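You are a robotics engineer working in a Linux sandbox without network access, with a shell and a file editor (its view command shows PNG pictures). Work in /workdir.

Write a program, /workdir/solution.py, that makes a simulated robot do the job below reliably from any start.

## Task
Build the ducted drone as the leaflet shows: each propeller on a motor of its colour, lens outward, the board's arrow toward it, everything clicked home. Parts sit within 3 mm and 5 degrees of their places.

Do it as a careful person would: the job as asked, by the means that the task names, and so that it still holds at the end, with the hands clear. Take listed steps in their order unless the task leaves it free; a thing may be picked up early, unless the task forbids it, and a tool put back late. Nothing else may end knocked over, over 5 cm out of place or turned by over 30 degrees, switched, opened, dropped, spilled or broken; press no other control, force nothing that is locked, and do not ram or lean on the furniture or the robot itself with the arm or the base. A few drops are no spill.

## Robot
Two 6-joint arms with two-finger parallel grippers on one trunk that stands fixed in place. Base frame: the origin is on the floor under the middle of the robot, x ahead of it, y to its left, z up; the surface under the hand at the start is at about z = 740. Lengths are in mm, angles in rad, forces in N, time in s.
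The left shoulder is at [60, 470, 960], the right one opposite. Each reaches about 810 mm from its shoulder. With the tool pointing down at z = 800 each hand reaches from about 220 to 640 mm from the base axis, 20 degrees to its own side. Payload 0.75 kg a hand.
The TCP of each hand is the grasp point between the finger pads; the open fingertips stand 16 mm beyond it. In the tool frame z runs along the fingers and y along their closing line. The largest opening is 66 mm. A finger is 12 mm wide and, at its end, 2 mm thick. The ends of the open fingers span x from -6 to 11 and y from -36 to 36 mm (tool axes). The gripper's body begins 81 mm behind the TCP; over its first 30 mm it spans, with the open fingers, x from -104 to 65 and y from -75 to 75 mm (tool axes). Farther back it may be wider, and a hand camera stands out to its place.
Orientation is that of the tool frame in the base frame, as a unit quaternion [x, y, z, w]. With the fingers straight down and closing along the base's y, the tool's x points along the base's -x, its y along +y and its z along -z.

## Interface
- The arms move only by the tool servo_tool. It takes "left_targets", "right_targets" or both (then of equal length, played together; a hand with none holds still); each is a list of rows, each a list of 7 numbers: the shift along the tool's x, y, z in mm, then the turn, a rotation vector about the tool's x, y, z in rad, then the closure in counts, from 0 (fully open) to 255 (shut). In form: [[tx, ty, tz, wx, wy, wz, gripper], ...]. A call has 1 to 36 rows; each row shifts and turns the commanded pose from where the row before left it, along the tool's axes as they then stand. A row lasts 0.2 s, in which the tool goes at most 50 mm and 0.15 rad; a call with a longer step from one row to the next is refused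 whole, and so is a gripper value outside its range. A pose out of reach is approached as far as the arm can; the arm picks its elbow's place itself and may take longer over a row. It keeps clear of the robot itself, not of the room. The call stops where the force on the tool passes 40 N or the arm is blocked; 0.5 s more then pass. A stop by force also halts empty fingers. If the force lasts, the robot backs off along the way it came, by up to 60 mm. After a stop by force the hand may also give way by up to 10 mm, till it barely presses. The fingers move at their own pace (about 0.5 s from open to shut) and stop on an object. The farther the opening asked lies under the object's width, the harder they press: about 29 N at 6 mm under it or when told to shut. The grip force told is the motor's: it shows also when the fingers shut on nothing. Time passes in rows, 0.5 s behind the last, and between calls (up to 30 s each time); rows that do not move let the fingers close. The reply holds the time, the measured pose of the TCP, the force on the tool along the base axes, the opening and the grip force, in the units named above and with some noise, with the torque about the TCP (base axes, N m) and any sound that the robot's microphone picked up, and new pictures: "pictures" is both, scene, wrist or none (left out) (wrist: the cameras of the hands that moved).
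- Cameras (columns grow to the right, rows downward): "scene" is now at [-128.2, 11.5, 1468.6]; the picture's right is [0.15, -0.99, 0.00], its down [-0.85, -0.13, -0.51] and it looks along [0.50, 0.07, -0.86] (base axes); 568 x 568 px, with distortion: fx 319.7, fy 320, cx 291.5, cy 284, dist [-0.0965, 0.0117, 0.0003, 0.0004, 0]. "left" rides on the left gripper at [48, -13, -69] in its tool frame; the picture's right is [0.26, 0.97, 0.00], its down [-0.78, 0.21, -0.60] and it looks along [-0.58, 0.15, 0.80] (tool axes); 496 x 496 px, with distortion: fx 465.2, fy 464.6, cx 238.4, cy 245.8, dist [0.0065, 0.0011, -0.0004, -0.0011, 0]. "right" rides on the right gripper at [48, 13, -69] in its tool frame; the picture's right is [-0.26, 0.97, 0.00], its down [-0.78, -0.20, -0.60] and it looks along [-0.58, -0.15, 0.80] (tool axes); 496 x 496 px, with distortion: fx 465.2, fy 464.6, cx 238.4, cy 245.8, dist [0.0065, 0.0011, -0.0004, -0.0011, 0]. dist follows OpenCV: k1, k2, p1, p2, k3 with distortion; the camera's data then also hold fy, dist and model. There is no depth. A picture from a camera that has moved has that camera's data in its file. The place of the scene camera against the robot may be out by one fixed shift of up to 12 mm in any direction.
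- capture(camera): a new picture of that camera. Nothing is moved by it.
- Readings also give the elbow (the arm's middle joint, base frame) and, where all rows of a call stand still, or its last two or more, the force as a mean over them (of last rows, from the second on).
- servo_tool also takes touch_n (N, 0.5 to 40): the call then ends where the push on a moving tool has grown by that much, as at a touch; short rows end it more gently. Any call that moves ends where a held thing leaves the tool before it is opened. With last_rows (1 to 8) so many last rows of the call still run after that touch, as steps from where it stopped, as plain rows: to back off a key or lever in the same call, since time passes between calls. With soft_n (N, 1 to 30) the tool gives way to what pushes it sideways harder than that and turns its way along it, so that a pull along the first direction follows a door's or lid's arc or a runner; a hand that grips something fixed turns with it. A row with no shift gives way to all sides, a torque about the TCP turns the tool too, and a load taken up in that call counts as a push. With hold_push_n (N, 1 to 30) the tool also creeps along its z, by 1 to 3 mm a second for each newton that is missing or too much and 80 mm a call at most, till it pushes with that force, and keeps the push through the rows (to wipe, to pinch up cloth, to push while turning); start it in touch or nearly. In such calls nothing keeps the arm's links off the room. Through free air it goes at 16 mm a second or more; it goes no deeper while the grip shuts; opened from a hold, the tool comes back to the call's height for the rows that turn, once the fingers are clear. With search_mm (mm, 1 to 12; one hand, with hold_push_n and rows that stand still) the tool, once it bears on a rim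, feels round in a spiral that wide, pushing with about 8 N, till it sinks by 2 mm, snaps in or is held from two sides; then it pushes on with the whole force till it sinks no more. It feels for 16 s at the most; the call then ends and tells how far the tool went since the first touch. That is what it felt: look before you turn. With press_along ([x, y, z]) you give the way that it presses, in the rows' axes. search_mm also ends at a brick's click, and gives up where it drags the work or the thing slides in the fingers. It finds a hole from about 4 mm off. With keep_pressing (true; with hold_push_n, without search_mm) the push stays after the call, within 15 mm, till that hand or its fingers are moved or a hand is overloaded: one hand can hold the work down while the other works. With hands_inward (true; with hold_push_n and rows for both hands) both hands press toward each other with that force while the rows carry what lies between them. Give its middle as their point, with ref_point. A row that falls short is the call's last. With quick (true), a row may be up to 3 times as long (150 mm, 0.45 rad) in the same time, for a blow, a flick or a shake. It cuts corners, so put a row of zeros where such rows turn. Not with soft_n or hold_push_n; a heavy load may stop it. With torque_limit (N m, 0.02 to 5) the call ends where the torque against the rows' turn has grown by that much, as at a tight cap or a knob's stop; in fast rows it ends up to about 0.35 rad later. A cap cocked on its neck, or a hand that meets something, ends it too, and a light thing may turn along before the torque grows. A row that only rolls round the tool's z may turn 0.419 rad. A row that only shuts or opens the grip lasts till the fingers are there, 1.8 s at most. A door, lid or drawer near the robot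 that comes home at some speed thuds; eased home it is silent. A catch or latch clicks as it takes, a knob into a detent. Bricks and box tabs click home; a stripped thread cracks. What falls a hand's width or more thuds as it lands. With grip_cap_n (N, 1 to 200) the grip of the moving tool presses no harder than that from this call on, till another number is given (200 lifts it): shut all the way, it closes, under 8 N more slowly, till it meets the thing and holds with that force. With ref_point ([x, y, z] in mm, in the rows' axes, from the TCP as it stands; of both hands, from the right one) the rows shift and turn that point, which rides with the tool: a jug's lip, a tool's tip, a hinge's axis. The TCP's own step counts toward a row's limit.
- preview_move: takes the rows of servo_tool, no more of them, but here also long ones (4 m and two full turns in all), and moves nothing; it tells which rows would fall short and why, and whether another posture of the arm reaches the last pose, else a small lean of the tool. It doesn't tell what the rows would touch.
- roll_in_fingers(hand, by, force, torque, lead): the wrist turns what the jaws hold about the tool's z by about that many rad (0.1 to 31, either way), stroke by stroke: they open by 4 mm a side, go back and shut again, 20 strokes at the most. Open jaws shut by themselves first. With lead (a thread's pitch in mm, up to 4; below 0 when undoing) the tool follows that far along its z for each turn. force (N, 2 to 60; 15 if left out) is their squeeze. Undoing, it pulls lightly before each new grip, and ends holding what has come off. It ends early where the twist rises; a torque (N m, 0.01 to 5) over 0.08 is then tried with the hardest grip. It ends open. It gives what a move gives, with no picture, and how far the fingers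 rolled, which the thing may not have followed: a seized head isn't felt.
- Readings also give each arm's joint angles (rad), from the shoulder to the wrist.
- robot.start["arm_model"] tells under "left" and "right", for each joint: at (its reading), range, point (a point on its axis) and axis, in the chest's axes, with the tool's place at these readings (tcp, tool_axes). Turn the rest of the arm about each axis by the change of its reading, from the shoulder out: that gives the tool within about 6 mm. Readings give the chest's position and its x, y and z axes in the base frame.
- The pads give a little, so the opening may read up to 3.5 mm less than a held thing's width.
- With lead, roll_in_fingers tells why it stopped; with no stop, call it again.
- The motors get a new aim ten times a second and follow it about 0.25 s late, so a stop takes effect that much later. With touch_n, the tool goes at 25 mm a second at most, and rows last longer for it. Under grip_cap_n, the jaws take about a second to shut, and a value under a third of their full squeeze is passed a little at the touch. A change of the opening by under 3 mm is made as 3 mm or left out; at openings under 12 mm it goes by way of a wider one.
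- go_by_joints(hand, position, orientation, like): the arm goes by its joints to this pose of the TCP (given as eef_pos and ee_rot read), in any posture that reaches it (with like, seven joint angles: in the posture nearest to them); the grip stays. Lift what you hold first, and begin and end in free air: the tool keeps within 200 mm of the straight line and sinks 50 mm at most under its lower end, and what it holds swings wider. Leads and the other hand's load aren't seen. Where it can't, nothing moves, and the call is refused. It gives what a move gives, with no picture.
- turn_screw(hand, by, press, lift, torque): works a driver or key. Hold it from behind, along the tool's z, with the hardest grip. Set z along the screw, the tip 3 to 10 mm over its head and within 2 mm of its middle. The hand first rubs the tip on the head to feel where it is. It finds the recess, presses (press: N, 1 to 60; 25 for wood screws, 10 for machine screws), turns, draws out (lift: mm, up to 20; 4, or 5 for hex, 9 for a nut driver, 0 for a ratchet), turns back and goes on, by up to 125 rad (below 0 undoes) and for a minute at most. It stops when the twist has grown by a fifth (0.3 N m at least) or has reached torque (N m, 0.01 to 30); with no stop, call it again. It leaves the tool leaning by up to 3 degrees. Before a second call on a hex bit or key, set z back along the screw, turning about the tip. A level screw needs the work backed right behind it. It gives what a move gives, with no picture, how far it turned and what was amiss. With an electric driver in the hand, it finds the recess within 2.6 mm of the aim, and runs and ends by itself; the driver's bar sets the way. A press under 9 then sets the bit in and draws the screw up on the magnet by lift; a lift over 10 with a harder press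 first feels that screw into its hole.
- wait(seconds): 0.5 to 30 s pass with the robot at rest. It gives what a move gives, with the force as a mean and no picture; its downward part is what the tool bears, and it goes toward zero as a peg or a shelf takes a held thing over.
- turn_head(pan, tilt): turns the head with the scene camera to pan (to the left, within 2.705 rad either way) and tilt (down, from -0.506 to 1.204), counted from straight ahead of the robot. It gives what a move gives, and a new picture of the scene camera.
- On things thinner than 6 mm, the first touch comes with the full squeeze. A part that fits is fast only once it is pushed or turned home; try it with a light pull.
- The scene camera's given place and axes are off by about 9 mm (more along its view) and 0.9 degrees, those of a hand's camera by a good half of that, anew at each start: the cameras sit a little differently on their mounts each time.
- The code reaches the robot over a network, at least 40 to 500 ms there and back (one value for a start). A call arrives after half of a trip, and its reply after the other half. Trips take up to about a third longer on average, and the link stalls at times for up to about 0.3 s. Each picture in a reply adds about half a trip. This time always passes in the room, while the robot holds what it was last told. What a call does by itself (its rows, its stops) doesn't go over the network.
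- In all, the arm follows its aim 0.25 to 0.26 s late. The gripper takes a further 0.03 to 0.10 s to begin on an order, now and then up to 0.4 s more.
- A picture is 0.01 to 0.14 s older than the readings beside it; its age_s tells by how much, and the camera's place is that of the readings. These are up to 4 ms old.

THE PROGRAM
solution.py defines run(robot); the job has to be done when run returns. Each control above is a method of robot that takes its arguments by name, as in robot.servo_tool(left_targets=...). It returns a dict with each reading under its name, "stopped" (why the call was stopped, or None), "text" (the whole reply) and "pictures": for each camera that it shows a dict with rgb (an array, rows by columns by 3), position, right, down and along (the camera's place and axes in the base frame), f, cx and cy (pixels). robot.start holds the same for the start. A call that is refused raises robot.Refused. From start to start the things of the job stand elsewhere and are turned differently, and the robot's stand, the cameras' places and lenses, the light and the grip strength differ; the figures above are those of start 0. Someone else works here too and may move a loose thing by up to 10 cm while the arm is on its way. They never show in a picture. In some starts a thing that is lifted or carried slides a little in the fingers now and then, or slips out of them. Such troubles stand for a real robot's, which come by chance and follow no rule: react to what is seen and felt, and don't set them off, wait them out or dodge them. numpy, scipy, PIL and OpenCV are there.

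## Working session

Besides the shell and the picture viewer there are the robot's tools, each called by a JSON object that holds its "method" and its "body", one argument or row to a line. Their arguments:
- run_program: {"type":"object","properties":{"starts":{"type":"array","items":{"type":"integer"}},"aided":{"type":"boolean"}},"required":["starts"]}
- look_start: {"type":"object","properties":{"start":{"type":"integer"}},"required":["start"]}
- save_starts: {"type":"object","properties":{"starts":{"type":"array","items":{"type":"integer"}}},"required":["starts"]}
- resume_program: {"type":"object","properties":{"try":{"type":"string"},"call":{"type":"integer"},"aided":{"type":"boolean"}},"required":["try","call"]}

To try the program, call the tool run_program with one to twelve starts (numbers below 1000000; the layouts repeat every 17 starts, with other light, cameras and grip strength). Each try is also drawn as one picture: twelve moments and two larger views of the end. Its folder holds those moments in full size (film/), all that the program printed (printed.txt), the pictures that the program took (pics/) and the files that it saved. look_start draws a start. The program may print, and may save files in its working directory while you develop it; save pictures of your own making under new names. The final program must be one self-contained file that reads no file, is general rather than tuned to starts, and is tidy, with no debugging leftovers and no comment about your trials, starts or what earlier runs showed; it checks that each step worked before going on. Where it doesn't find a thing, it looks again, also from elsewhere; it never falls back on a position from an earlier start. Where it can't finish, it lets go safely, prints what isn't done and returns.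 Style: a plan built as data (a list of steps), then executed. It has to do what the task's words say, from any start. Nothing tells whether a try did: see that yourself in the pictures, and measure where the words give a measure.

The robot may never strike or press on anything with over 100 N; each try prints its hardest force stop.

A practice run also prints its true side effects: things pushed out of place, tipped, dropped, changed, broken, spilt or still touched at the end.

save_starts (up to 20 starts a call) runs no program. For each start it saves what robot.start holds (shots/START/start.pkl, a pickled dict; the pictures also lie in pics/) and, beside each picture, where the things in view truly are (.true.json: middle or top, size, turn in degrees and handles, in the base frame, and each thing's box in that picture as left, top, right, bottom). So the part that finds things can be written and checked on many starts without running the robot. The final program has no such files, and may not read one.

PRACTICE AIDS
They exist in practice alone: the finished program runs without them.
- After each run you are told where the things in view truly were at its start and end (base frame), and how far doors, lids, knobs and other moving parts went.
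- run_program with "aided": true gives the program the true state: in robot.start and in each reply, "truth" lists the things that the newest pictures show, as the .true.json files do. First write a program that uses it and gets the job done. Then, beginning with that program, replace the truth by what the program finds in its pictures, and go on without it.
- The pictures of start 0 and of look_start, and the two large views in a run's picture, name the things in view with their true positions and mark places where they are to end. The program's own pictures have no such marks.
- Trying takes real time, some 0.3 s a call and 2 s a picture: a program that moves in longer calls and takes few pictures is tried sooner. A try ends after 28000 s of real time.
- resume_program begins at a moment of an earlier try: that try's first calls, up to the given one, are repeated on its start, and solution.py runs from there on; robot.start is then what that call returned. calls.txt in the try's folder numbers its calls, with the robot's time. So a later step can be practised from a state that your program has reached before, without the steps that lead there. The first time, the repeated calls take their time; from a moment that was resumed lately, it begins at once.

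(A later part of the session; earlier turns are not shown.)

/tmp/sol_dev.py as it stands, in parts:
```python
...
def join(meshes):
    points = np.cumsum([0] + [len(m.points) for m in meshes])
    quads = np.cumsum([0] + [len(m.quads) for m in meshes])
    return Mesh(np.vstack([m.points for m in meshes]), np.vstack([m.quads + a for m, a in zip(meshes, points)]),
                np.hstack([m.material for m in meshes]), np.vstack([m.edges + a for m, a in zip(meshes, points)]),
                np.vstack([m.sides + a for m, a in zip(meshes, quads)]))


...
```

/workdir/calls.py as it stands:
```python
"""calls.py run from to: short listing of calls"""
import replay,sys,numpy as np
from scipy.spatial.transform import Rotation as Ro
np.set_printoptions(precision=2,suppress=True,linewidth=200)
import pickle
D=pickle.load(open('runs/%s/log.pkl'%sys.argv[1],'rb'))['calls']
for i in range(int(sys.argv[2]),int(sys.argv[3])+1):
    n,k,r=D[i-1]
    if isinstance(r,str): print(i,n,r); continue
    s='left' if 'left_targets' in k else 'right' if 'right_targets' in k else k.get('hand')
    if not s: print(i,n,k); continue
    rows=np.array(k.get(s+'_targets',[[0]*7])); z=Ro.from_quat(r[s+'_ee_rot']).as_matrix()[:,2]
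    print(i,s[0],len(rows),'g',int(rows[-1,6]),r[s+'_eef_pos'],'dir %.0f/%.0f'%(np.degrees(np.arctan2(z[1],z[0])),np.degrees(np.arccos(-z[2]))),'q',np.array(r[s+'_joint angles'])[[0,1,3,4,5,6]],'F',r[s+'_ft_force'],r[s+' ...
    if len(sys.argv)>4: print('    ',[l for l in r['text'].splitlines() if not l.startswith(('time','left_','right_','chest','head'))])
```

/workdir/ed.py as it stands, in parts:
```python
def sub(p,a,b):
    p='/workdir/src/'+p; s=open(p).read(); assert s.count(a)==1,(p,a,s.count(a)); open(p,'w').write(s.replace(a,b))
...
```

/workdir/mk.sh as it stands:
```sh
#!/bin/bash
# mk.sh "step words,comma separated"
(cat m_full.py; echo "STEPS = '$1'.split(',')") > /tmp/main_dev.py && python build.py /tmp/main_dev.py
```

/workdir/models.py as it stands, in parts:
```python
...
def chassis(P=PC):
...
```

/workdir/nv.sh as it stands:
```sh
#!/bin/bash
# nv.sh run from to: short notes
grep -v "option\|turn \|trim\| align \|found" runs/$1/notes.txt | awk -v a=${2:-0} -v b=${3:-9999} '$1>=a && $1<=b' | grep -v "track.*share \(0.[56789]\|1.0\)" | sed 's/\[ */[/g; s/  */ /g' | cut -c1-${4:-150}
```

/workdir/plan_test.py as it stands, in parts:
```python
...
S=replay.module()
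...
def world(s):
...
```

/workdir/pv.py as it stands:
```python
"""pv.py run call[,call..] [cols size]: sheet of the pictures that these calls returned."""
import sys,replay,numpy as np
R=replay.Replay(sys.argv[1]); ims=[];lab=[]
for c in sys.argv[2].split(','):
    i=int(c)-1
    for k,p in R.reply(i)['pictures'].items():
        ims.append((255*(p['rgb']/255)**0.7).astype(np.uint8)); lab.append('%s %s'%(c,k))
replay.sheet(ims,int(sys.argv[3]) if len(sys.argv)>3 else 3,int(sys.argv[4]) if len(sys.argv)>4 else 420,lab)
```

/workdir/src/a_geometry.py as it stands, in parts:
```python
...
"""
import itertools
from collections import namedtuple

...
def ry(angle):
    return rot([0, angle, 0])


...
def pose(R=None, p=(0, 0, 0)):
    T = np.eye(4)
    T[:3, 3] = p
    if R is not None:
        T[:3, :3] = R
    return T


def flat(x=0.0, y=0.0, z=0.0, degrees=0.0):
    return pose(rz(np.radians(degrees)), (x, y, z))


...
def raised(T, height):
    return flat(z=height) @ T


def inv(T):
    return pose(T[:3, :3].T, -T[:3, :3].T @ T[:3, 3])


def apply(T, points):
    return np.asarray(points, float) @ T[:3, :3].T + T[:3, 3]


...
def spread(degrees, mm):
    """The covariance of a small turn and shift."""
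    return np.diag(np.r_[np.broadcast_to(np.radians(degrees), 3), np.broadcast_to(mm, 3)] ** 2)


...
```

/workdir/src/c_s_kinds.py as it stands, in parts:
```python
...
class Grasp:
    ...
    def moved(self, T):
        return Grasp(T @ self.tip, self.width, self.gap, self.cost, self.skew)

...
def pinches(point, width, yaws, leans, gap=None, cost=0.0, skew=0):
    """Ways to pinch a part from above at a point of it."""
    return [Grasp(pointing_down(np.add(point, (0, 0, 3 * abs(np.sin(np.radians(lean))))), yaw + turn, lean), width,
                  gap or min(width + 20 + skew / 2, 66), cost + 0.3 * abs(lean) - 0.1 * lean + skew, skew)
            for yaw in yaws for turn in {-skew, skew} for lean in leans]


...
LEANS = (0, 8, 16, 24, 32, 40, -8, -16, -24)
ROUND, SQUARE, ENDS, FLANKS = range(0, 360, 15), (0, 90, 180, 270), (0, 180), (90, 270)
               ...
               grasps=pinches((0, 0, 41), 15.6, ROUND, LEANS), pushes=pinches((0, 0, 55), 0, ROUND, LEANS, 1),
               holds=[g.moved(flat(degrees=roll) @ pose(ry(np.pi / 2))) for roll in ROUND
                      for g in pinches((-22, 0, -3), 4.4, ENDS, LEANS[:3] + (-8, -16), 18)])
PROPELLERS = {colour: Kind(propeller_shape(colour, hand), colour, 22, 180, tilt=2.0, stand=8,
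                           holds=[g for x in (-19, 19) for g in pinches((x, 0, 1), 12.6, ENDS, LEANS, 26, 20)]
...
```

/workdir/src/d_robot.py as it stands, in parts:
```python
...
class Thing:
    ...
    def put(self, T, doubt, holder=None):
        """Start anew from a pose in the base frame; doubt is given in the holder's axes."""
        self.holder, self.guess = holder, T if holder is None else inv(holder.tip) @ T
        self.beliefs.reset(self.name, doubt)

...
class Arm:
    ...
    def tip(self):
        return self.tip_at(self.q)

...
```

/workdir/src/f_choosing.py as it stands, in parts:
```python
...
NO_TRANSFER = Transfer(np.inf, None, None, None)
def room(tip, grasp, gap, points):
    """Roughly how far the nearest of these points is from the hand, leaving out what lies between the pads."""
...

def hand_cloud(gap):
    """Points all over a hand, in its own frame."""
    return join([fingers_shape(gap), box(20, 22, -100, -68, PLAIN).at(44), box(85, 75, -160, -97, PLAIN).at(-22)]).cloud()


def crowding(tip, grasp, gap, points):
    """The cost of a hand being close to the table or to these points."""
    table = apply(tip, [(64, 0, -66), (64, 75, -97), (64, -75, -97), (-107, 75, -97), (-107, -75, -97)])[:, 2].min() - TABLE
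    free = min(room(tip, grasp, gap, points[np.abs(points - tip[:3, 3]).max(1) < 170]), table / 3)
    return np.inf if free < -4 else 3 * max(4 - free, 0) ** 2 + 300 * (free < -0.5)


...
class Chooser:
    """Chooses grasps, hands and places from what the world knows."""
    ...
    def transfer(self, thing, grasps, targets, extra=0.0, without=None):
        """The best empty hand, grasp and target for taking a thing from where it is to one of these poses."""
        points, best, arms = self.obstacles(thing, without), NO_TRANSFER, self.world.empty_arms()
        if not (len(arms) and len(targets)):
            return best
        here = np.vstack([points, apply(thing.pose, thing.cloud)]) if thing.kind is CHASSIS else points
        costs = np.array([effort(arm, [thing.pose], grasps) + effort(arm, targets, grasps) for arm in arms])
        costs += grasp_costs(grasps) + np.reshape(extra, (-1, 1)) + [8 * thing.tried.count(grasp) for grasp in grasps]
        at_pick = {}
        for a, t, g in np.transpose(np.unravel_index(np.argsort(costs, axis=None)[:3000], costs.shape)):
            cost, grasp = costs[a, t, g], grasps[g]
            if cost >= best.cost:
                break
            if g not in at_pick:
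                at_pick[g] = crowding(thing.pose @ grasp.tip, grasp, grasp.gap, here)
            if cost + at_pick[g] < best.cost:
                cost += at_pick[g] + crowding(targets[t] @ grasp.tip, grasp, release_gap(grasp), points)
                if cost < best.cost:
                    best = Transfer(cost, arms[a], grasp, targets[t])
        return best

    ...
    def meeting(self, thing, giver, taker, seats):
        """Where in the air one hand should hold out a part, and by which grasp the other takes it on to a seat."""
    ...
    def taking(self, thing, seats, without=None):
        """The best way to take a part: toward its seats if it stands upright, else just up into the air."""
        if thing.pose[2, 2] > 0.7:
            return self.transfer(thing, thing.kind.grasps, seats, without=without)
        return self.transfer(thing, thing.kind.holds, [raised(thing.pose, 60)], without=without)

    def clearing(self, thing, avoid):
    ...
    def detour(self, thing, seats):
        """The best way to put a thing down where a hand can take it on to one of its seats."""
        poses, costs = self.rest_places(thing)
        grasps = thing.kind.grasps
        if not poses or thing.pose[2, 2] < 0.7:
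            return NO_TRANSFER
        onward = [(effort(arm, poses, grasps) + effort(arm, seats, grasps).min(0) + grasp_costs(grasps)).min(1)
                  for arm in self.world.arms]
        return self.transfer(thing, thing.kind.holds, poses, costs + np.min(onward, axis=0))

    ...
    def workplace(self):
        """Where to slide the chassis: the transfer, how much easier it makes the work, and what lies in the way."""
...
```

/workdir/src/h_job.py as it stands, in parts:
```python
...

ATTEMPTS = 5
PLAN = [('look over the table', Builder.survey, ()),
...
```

{"method": "run_program", "body": {
  "starts": [9,10,11,12]
}}

```text
start 9: the program ran to its end; ended at 1372 s after 546 calls; force stops 0; side effects: none; picture: runs/015_start9/film.png
truly, at the start (base frame, mm): ducted drone chassis middle [502.0, 79.0, 753.0], turned -88.0 degrees; flight board middle [441.0, -151.0, 756.0], turned -78.0 degrees; duct middle [394.0, 421.0, 757.0], turned -101.0 degrees; small green propeller middle [330.0, -184.0, 758.0], turned -78.0 degrees; duct middle [509.0, 398.0, 757.0], turned -101.0 degrees; small pink propeller middle [377.0, -174.0, 758.0], turned -78.0 degrees; duct middle [371.0, 305.0, 757.0], turned -101.0 degrees; small pink propeller middle [351.0, -286.0, 758.0], turned -78.0 degrees; duct middle [487.0, 282.0, 757.0], turned -101.0 degrees; small green propeller middle [398.0, -276.0, 758.0], turned -78.0 degrees; nose camera middle [501.0, -230.0, 758.0], turned 27.0 degrees; tail antenna middle [523.0, -281.0, 753.0], turned 1.0 degrees; canopy middle [500.0, -132.0, 758.0], turned 12.0 degrees; clip-in battery middle [612.0, -80.0, 752.0], turned -17.0 degrees; small parts tray middle [450.0, -212.0, 749.0], turned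 -78.0 degrees; duct tray middle [440.0, 351.0, 745.0], turned -101.0 degrees
truly, at the end (base frame, mm): ducted drone chassis middle [356.0, 17.0, 753.0], turned -88.0 degrees; duct middle [405.0, -46.0, 759.0], turned 126.0 degrees; small green propeller middle [405.0, -46.0, 764.0], turned -132.0 degrees; duct middle [311.0, -49.0, 759.0], turned 157.0 degrees; small pink propeller middle [401.0, 82.0, 764.0], turned -134.0 degrees; duct middle [401.0, 82.0, 759.0], turned 173.0 degrees; small pink propeller middle [311.0, -49.0, 764.0], turned -119.0 degrees; duct middle [307.0, 79.0, 759.0], turned -179.0 degrees; small green propeller middle [307.0, 79.0, 764.0], turned -117.0 degrees; nose camera middle [295.0, 14.0, 760.0], turned -89.0 degrees; tail antenna middle [412.0, 19.0, 775.0], turned -38.0 degrees; canopy middle [356.0, 17.0, 760.0], turned 92.0 degrees; clip-in battery middle [356.0, 17.0, 778.0], turned -88.0 degrees; duct tray middle [440.0, 351.0, 745.0], turned -101.0 degrees; small parts tray middle [449.0, -212.0, 749.0], turned -78.0 degrees
dropped flight board
32 Setback on the way to fit the flight board: test drop
dropped nose camera
82 Setback on the way to fit the nose camera: test drop
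dropped canopy
117 Setback on the way to fit the canopy: test drop
dropped antenna
179 Setback on the way to fit the antenna: test drop
dropped pink propeller 1
215 Setback on the way to fit pink propeller 1: test drop
dropped green propeller 2
290 Setback on the way to fit green propeller 2: test drop
dropped duct 2
395 Setback on the way to fit duct 2: test drop
404 Setback on the way to fit duct 2: the duct 2 is not where it was
dropped battery
509 Setback on the way to fit the battery: test drop
The drone is built.

start 10: the program ran to its end; ended at 587 s after 199 calls; force stops 0; side effects: none; picture: runs/015_start10/film.png
truly, at the start (base frame, mm): ducted drone chassis middle [467.0, 13.0, 753.0], turned -93.0 degrees; flight board middle [404.0, -200.0, 756.0], turned -90.0 degrees; duct middle [338.0, 375.0, 757.0], turned 6.0 degrees; small green propeller middle [288.0, -210.0, 758.0], turned -90.0 degrees; duct middle [460.0, 361.0, 757.0], turned -90.0 degrees; small pink propeller middle [336.0, -210.0, 758.0], turned -90.0 degrees; duct middle [342.0, 265.0, 757.0], turned 176.0 degrees; small pink propeller middle [288.0, -314.0, 758.0], turned -90.0 degrees; duct middle [460.0, 243.0, 757.0], turned -90.0 degrees; small green propeller middle [336.0, -314.0, 758.0], turned -90.0 degrees; nose camera middle [432.0, -345.0, 758.0], turned -105.0 degrees; tail antenna middle [309.0, -148.0, 752.0], turned -4.0 degrees; canopy middle [484.0, -214.0, 758.0], turned -90.0 degrees; clip-in battery middle [590.0, -171.0, 752.0], turned 32.0 degrees; duct tray middle [401.0, 302.0, 745.0], turned -90.0 degrees; small parts tray middle [400.0, -262.0, 749.0], turned -90.0 degrees
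truly, at the end (base frame, mm): ducted drone chassis middle [319.0, 3.0, 753.0], turned -91.0 degrees; duct middle [338.0, 375.0, 757.0], turned 6.0 degrees; small green propeller middle [288.0, -210.0, 758.0], turned -90.0 degrees; duct middle [460.0, 361.0, 757.0], turned -90.0 degrees; small pink propeller middle [336.0, -210.0, 758.0], turned -90.0 degrees; duct middle [342.0, 265.0, 757.0], turned 176.0 degrees; small pink propeller middle [288.0, -314.0, 758.0], turned -90.0 degrees; duct middle [460.0, 243.0, 757.0], turned -90.0 degrees; small green propeller middle [336.0, -314.0, 758.0], turned -90.0 degrees; nose camera middle [259.0, 4.0, 760.0], turned -91.0 degrees; tail antenna middle [336.0, -27.0, 750.0], turned -88.0 degrees; canopy middle [319.0, 2.0, 760.0], turned 89.0 degrees; clip-in battery middle [590.0, -171.0, 752.0], turned 32.0 degrees; duct tray middle [401.0, 302.0, 745.0], turned -90.0 degrees; small parts tray middle [400.0, -262.0, 749.0], turned -90.0 degrees
dropped flight board
33 Setback on the way to fit the flight board: test drop
dropped nose camera
83 Setback on the way to fit the nose camera: test drop
dropped canopy
124 Setback on the way to fit the canopy: test drop
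dropped antenna
173 Setback on the way to fit the antenna: test drop
183 Setback on the way to fit the antenna: no hand can take the antenna
188 Setback on the way to fit the antenna: no hand can take the antenna
193 Setback on the way to fit the antenna: no hand can take the antenna
198 Setback on the way to fit the antenna: no hand can take the antenna
Not done: fit the antenna; fit pink propeller 1; fit green propeller 1; fit green propeller 2; fit pink propeller 2; fit duct 1; fit duct 2; fit duct 3; fit duct 4; fit the battery

start 11: the program ran to its end; ended at 1195 s after 206 calls; force stops 0; side effects: none; picture: runs/015_start11/film.png
truly, at the start (base frame, mm): ducted drone chassis middle [568.0, 27.0, 753.0], turned -82.0 degrees; flight board middle [500.0, -213.0, 756.0], turned -92.0 degrees; duct middle [435.0, 375.0, 757.0], turned -96.0 degrees; small green propeller middle [384.0, -219.0, 758.0], turned -92.0 degrees; duct middle [548.0, 382.0, 757.0], turned 7.0 degrees; small pink propeller middle [432.0, -220.0, 758.0], turned -92.0 degrees; duct middle [424.0, 257.0, 757.0], turned -96.0 degrees; small pink propeller middle [381.0, -323.0, 758.0], turned -92.0 degrees; duct middle [541.0, 246.0, 757.0], turned -96.0 degrees; small green propeller middle [429.0, -324.0, 758.0], turned -92.0 degrees; nose camera middle [495.0, -300.0, 758.0], turned 125.0 degrees; tail antenna middle [429.0, -139.0, 748.0], turned -83.0 degrees; canopy middle [599.0, -211.0, 758.0], turned 91.0 degrees; clip-in battery middle [588.0, -303.0, 757.0], turned -19.0 degrees; small parts tray middle [494.0, -274.0, 749.0], turned -92.0 degrees; duct tray middle [488.0, 310.0, 745.0], turned -96.0 degrees
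truly, at the end (base frame, mm): ducted drone chassis middle [372.0, 7.0, 753.0], turned -81.0 degrees; flight board middle [372.0, 6.0, 750.0], turned -81.0 degrees; duct middle [435.0, 375.0, 757.0], turned -96.0 degrees; small green propeller middle [384.0, -219.0, 758.0], turned -92.0 degrees; duct middle [548.0, 382.0, 757.0], turned 7.0 degrees; small pink propeller middle [432.0, -220.0, 758.0], turned -92.0 degrees; duct middle [424.0, 257.0, 757.0], turned -96.0 degrees; small pink propeller middle [381.0, -323.0, 758.0], turned -92.0 degrees; duct middle [541.0, 246.0, 757.0], turned -96.0 degrees; small green propeller middle [429.0, -324.0, 758.0], turned -92.0 degrees; tail antenna middle [429.0, -139.0, 748.0], turned -83.0 degrees; canopy middle [599.0, -211.0, 758.0], turned 91.0 degrees; clip-in battery middle [588.0, -303.0, 757.0], turned -19.0 degrees; duct tray middle [488.0, 310.0, 745.0], turned -96.0 degrees; small parts tray middle [494.0, -274.0, 749.0], turned -92.0 degrees
dropped flight board
30 Setback on the way to fit the flight board: test drop
dropped nose camera
74 Setback on the way to fit the nose camera: test drop
117 Setback on the way to fit the nose camera: the nose camera is nowhere to be seen
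156 Setback on the way to fit the nose camera: the nose camera is nowhere to be seen
195 Setback on the way to fit the nose camera: the nose camera is nowhere to be seen
205 Setback on the way to fit the nose camera: no hand can take the nose camera
Not done: fit the nose camera; fit the canopy; fit the antenna; fit pink propeller 1; fit green propeller 1; fit green propeller 2; fit pink propeller 2; fit duct 1; fit duct 2; fit duct 3; fit duct 4; fit the battery

start 12: the program ran to its end; ended at 363 s after 133 calls; force stops 0; side effects: none; picture: runs/015_start12/film.png
truly, at the start (base frame, mm): ducted drone chassis middle [499.0, -38.0, 753.0], turned 180.0 degrees; flight board middle [454.0, -250.0, 756.0], turned -90.0 degrees; duct middle [367.0, 283.0, 757.0], turned -75.0 degrees; small green propeller middle [338.0, -260.0, 758.0], turned -90.0 degrees; duct middle [482.0, 313.0, 757.0], turned -75.0 degrees; small pink propeller middle [386.0, -260.0, 758.0], turned -90.0 degrees; duct middle [398.0, 169.0, 757.0], turned -75.0 degrees; small pink propeller middle [338.0, -364.0, 758.0], turned -90.0 degrees; duct middle [512.0, 199.0, 757.0], turned -75.0 degrees; small green propeller middle [386.0, -364.0, 758.0], turned -90.0 degrees; nose camera middle [502.0, -310.0, 758.0], turned -69.0 degrees; tail antenna middle [512.0, -437.0, 748.0], turned -97.0 degrees; canopy middle [537.0, -245.0, 758.0], turned 77.0 degrees; clip-in battery middle [660.0, -268.0, 752.0], turned -15.0 degrees; small parts tray middle [450.0, -312.0, 749.0], turned -90.0 degrees; duct tray middle [440.0, 241.0, 745.0], turned -75.0 degrees
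truly, at the end (base frame, mm): ducted drone chassis middle [356.0, -20.0, 753.0], turned 180.0 degrees; flight board middle [356.0, -20.0, 750.0], turned 180.0 degrees; duct middle [367.0, 283.0, 757.0], turned -75.0 degrees; small green propeller middle [338.0, -260.0, 758.0], turned -90.0 degrees; duct middle [482.0, 313.0, 757.0], turned -75.0 degrees; small pink propeller middle [386.0, -260.0, 758.0], turned -90.0 degrees; duct middle [398.0, 169.0, 757.0], turned -75.0 degrees; small pink propeller middle [338.0, -364.0, 758.0], turned -90.0 degrees; duct middle [512.0, 199.0, 757.0], turned -75.0 degrees; small green propeller middle [386.0, -364.0, 758.0], turned -90.0 degrees; nose camera middle [293.0, 119.0, 751.0], turned 114.0 degrees; tail antenna middle [512.0, -437.0, 748.0], turned -97.0 degrees; canopy middle [537.0, -245.0, 758.0], turned 77.0 degrees; clip-in battery middle [660.0, -268.0, 752.0], turned -15.0 degrees; small parts tray middle [450.0, -312.0, 749.0], turned -90.0 degrees; duct tray middle [440.0, 241.0, 745.0], turned -75.0 degrees
dropped flight board
29 Setback on the way to fit the flight board: test drop
dropped nose camera
75 Setback on the way to fit the nose camera: test drop
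83 Setback on the way to fit the nose camera: the nose camera is not where it was
100 Setback on the way to fit the nose camera: the hands cannot pass the nose camera on
117 Setback on the way to fit the nose camera: the hands cannot pass the nose camera on
132 Setback on the way to fit the nose camera: the hands cannot pass the nose camera on
Not done: fit the nose camera; fit the canopy; fit the antenna; fit pink propeller 1; fit green propeller 1; fit green propeller 2; fit pink propeller 2; fit duct 1; fit duct 2; fit duct 3; fit duct 4; fit the battery
```

```bash
cd /workdir; ./nv.sh 015_start10 172 186; grep "found" runs/015_start10/notes.txt | tail -1 | cut -c1-170;  echo; ./nv.sh 015_start11 74 90; grep "found\|option" runs/015_start11/notes.txt | awk '$1>74' | sort -k7 -n -r -t' ' | grep "share 0.[6789]" | sed 's/\[.*\]//; s/  */ /g' | sort -n | awk '!s[$1]++' | head -12; echo; ./nv.sh 015_start12 75 101;  grep "found" runs/015_start12/notes.txt | awk '$1>74' | sed 's/\[.*\]//; s/  */ /g'; python calls.py 015_start11 74 90 | cut -c1-110
```

```text
173 DROPPED antenna
173 SETBACK test drop 
182 taking antenna inf None
182 prepare antenna inf None
183 SETBACK no hand can take the antenna 
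182    found right antenna share 0.80 hits 61 odd 0.1 blur 19/5 [-1.36 -0.24  0.23 -0.2   0.15  1.6 ] (371.1 -18.6 749.2) yaw -177.8 tilt 95.6

 74 DROPPED nose camera
 74 SETBACK test drop 
 80 option right nose camera share 0.81 hits 33 odd 4.7 blur 38/9 (307.7 -4.8 740.9) yaw 97.6 tilt 7.5
 94 option left nose camera share 0.62 hits 45 odd 4.0 blur 26/9 (368.5 5.7 774.5) yaw -82.6 tilt 176.5
124 option left nose camera share 0.62 hits 46 odd 3.9 blur 26/9 (367.8 5.2 774.1) yaw -82.1 tilt 177.2
132 option left nose camera share 0.62 hits 45 odd 3.1 blur 25/9 (367.7 5.5 775.4) yaw -82.4 tilt 176.8
163 option left nose camera share 0.60 hits 43 odd 4.8 blur 25/9 (367.8 5.1 774.5) yaw -81.3 tilt 177.2
171 option left nose camera share 0.63 hits 47 odd 3.6 blur 25/9 (367.9 5.4 775.6) yaw -82.2 tilt 176.6
204 option right nose camera share 0.66 hits 49 odd 14.3 blur 23/5 (312.1 3.2 751.6) yaw -83.8 tilt 87.1

 75 DROPPED nose camera
 75 SETBACK test drop 
 81 taking nose camera 2.91 left
 83 track left nose camera share 0.27 hits 31 odd 1.6 blur 18/1 [-0.39 1.33 1.4 1.26 -2.28 -1.34] (385.1 79.4 752.7) yaw 40.7 tilt 6.6
 83 track left nose camera share 0.28 hits 32 odd 1.2 blur 23/1 [-0.72 1.17 1.52 1.29 -2.13 -1.99] (385.3 79.6 753.3) yaw 40.5 tilt 6.9
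 83 SETBACK the nose camera is not where it was 
 87 taking nose camera 8.19 left
 93 grip nose camera gap 24.90 off [0.07 0.7 -0.31 1.53 -0.07 0.27]
100 SETBACK the hands cannot pass the nose camera on 
 81 found right nose camera share 0.93 hits 54 odd 0.9 blur 37/9 (382.3 78.2 753.4) yaw 41.1 tilt 7.7
 87 found left nose camera share 1.00 hits 102 odd 0.0 blur 30/9 (375.4 68.1 752.0) yaw 41.4 tilt 88.7
74 r 3 g 255 [278.9, -17.2, 802.3] dir 120/3 q [ 1.1   0.69  1.41  0.06  1.01 -2.19] F [5.0, 8.1, -2.5] 0.0 
75 r 1 g 255 [278.9, -17.3, 802.4] dir 120/3 q [ 1.1   0.69  1.41  0.06  1.01 -2.19] F [3.8, 7.3, -3.4] 0.0 
76 r 1 g 255 [279.4, -16.0, 802.4] dir 114/4 q [ 1.1   0.69  1.41  0.06  1.   -2.19] F [1.6, 3.8, 0.7] 0.0 
77 r 3 g 209 [278.5, -16.6, 802.9] dir 120/4 q [ 1.1   0.69  1.41  0.06  1.01 -2.19] F [-1.1, -1.7, -1.4] 12.0
78 r 6 g 209 [278.7, -16.8, 819.4] dir 122/3 q [ 1.1   0.66  1.4   0.06  1.05 -2.19] F [-0.3, -0.8, -3.2] 12.0
79 l 1 g 100 [288.1, 507.7, 1012.5] dir 111/1 q [-0.14 -0.41  2.13 -0.02  1.42 -0.17] F [2.2, 0.3, 0.1] 39.8 
80 l 3 g 100 [288.1, 507.7, 1012.5] dir 111/1 q [-0.14 -0.41  2.13 -0.02  1.42 -0.17] F [0.0, 0.4, 0.1] 39.8 
81 r 36 g 209 [300.9, -468.0, 997.6] dir 45/4 q [-0.03 -0.4   2.18  0.05  1.32 -0.21] F [-0.2, 0.4, -4.6] 12.0
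82 r 2 g 209 [302.9, -494.9, 1004.6] dir 40/4 q [-0.14 -0.39  2.15  0.05  1.34 -0.15] F [-5.0, 1.0, -3.9] 12.0
83 capture {'camera': 'scene'}
84 l 30 g 0 [257.2, 258.6, 853.8] dir 35/14 q [ 0.98  0.04  2.3  -0.32  0.83 -1.46] F [1.2, -0.7, 2.8] 65.7 
85 l 17 g 0 [281.6, 309.9, 843.2] dir 96/2 q [ 0.64  0.03  2.34 -0.03  0.79 -2.26] F [0.9, -1.2, 3.4] 65.7 
86 l 36 g 0 [282.2, 311.0, 873.3] dir 91/2 q [ 0.64 -0.05  2.31 -0.03  0.9   0.95] F [5.5, -2.8, -0.8] 65.7 
87 l 22 g 0 [278.1, 310.3, 842.2] dir 93/2 q [ 0.65  0.02  2.36 -0.03  0.78  2.45] F [1.6, -1.0, 3.4] 65.7 
88 l 33 g 0 [289.0, 505.0, 1007.8] dir 146/2 q [-0.13 -0.39  2.13 -0.03  1.42 -0.16] F [-3.2, -0.9, -2.8] 65.7
89 r 33 g 0 [263.2, -324.1, 837.0] dir -89/9 q [ 0.72  0.04  2.38 -0.17  0.84  2.44] F [1.4, 1.6, 3.2] 65.9 
90 r 33 g 0 [303.1, -496.3, 1004.9] dir 40/4 q [-0.15 -0.39  2.15  0.05  1.34 -0.15] F [1.1, 1.1, -5.0] 65.9 
```

```bash
cd /workdir; python pv.py 015_start11 78,94,204 3 420; cp v/m.png v/m1.png; python pv.py 015_start10 183 3 420; cp v/m.png v/m2.png; python pv.py 015_start12 81,83 3 420; python -c "
import cv2,numpy as np; a,b,c=[cv2.imread('v/'+n+'.png') for n in ('m1','m2','m')]; cv2.imwrite('v/m.png',np.vstack([a,np.hstack([b[:,:420],c[:,:840]])]))"
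```

```text
(no output)
```

View /workdir/v/m.png

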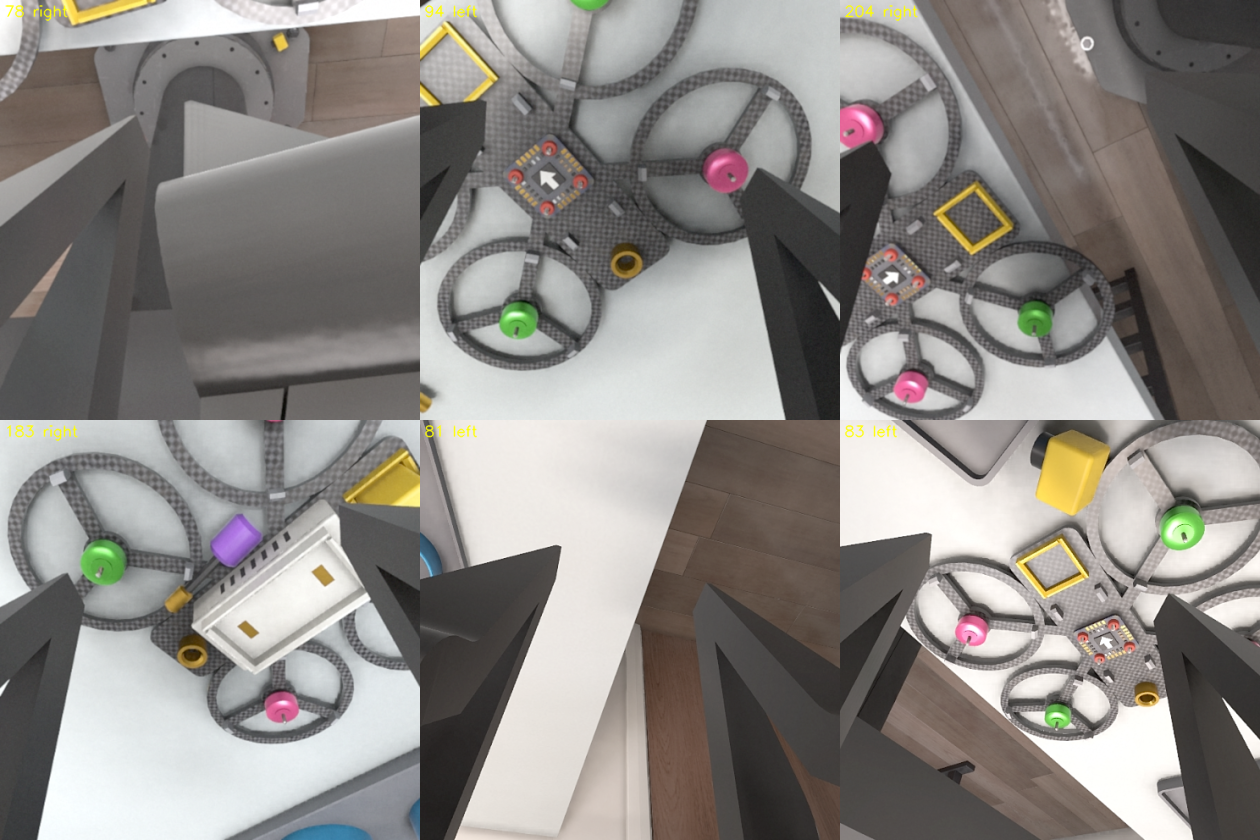

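```bash
cd /workdir; cat > e1.py <<'E'
from ed import *
sub('f_choosing.py','''def crowding(''','''def leaves_room(hold, grasps):
    """Whether the other hand could take a part by one of these grasps while it is held so."""
    hand = apply(hold.tip, hand_cloud(hold.width))
    return any(room(grasp.tip, grasp, grasp.gap, hand) > 2.5 for grasp in grasps)


def crowding(''')
sub('f_choosing.py','def hand_cloud(gap):','@functools.lru_cache\ndef hand_cloud(gap):')
sub('a_geometry.py','import itertools\n','import functools\nimport itertools\n')
sub('f_choosing.py','''        if thing.pose[2, 2] > 0.7:
            return self.transfer(thing, thing.kind.grasps, seats, without=without)
        return self.transfer(thing, thing.kind.holds, [raised(thing.pose, 60)], without=without)
''','''        kind = thing.kind
        if thing.pose[2, 2] > 0.7:
            return self.transfer(thing, kind.grasps, seats, without=without)
        holds = [hold for hold in kind.holds if (thing.pose @ hold.tip)[2, 2] < -0.7 and leaves_room(hold, kind.grasps)]
        return self.transfer(thing, holds, [raised(thing.pose, 60)], without=without)
''')
sub('f_choosing.py','if not (len(arms) and len(targets)):','if not (len(arms) and len(grasps) and len(targets)):')
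sub('f_choosing.py','''        if not poses or thing.pose[2, 2] < 0.7:
            return NO_TRANSFER
''','''        if not poses or thing.pose[2, 2] < 0.7:
            return self.transfer(thing, thing.kind.holds, poses, costs + 40)
''')
sub('c_s_kinds.py','''               holds=[g.moved(flat(degrees=roll) @ pose(ry(np.pi / 2))) for roll in ROUND
                      for g in pinches((-22, 0, -3), 4.4, ENDS, LEANS[:3] + (-8, -16), 18)])''',
'''               holds=[g.moved(flat(degrees=roll) @ pose(ry(np.pi / 2))) for roll in ROUND
                      for x, width, cost in ((-22, 4.4, 0), (-6, 7.6, 20), (-45, 15.6, 20))
                      for g in pinches((x, 0, -3), width, ENDS, LEANS[:3] + (-8, -16), width + 13, cost)])''')
sub('h_job.py','ATTEMPTS = 5','ATTEMPTS = 8')
E
python e1.py; ./mk.sh ""; cat > t14.py <<'E'
from plan_test import *
w=world(0); c=S.Chooser(w); C=c.workplace()[0].target; w.chassis.put(C,S.spread(1,1))
for n,seats in (('flight board',[S.flat(z=7)]),('nose camera',[S.flat(57,0,7)]),('canopy',[S.flat(0,0,7,d) for d in (0,180)]),('battery',[S.flat(0,0,26,d) for d in (0,180)]),('antenna',[S.flat(-56,0,7,d) for d in S.ROUND])):
    t=w.things[n]; old=t.pose; seats=C@np.array(seats)
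    for k,rest in enumerate(t.kind.rests):
        if rest[2,2]>0.9: continue
        o=[]
        for yaw in 0,90,180,270:
            t0=time.time(); T=S.flat(500,20,0,yaw)@S.pose(rest); T[2,3]=740-S.apply(T,t.mesh.points)[:,2].min(); t.put(T,S.spread(1,1))
            tr=c.taking(t,seats)
            if not tr.arm: o.append('none'); continue
            giver=tr.arm; taker=w.left if giver is w.right else w.right
            t.put(giver.tip@S.inv(tr.grasp.tip),S.spread(1,1),giver); giver.gap=tr.grasp.width; giver.grasp=tr.grasp
            m=c.meeting(t,giver,taker,seats); o.append('%s w%.0f take %.0f meet %.0f %.1fs'%(giver.side[0],tr.grasp.width,tr.cost,m.cost,time.time()-t0))
        print(n,np.round(rest[2]),' | '.join(o))
    t.put(old,S.spread(1,1))
E
python t14.py
```

```text
flight board [ 0.  0. -1.] l w29 take 11 meet 11 0.8s | l w29 take 11 meet 11 0.7s | l w29 take 11 meet 12 0.7s | l w29 take 11 meet 13 0.8s
nose camera [ 0.  0. -1.] l w28 take 10 meet 11 0.6s | l w22 take 9 meet 16 0.6s | l w28 take 9 meet 15 0.6s | l w22 take 10 meet 21 0.6s
nose camera [0. 1. 0.] l w28 take 13 meet 22 0.6s | l w28 take 11 meet 24 0.6s | l w26 take 12 meet 49 0.6s | r w26 take 13 meet 34 0.7s
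nose camera [ 0. -1.  0.] r w28 take 30 meet 22 0.6s | l w26 take 12 meet 46 0.7s | l w28 take 11 meet 23 0.6s | l w28 take 14 meet 23 0.6s
nose camera [1. 0. 0.] l w26 take 8 meet 11 0.6s | l w22 take 11 meet 18 0.6s | l w22 take 11 meet 18 0.6s | l w26 take 8 meet 14 0.6s
canopy [ 0.  0. -1.] l w38 take 10 meet 28 0.6s | l w38 take 10 meet 28 0.6s | l w38 take 10 meet 28 0.6s | l w38 take 10 meet 28 0.6s
canopy [0. 1. 0.] none | none | none | none
battery [0. 1. 0.] l w24 take 12 meet 20 0.8s | l w24 take 11 meet 24 0.7s | l w24 take 8 meet 24 0.7s | l w24 take 8 meet 21 0.7s
antenna [-1.  0.  0.] l w4 take 3 meet 6 2.2s | l w4 take 1 meet 6 2.2s | l w4 take 1 meet 6 2.2s | r w4 take 5 meet 6 2.2s
```

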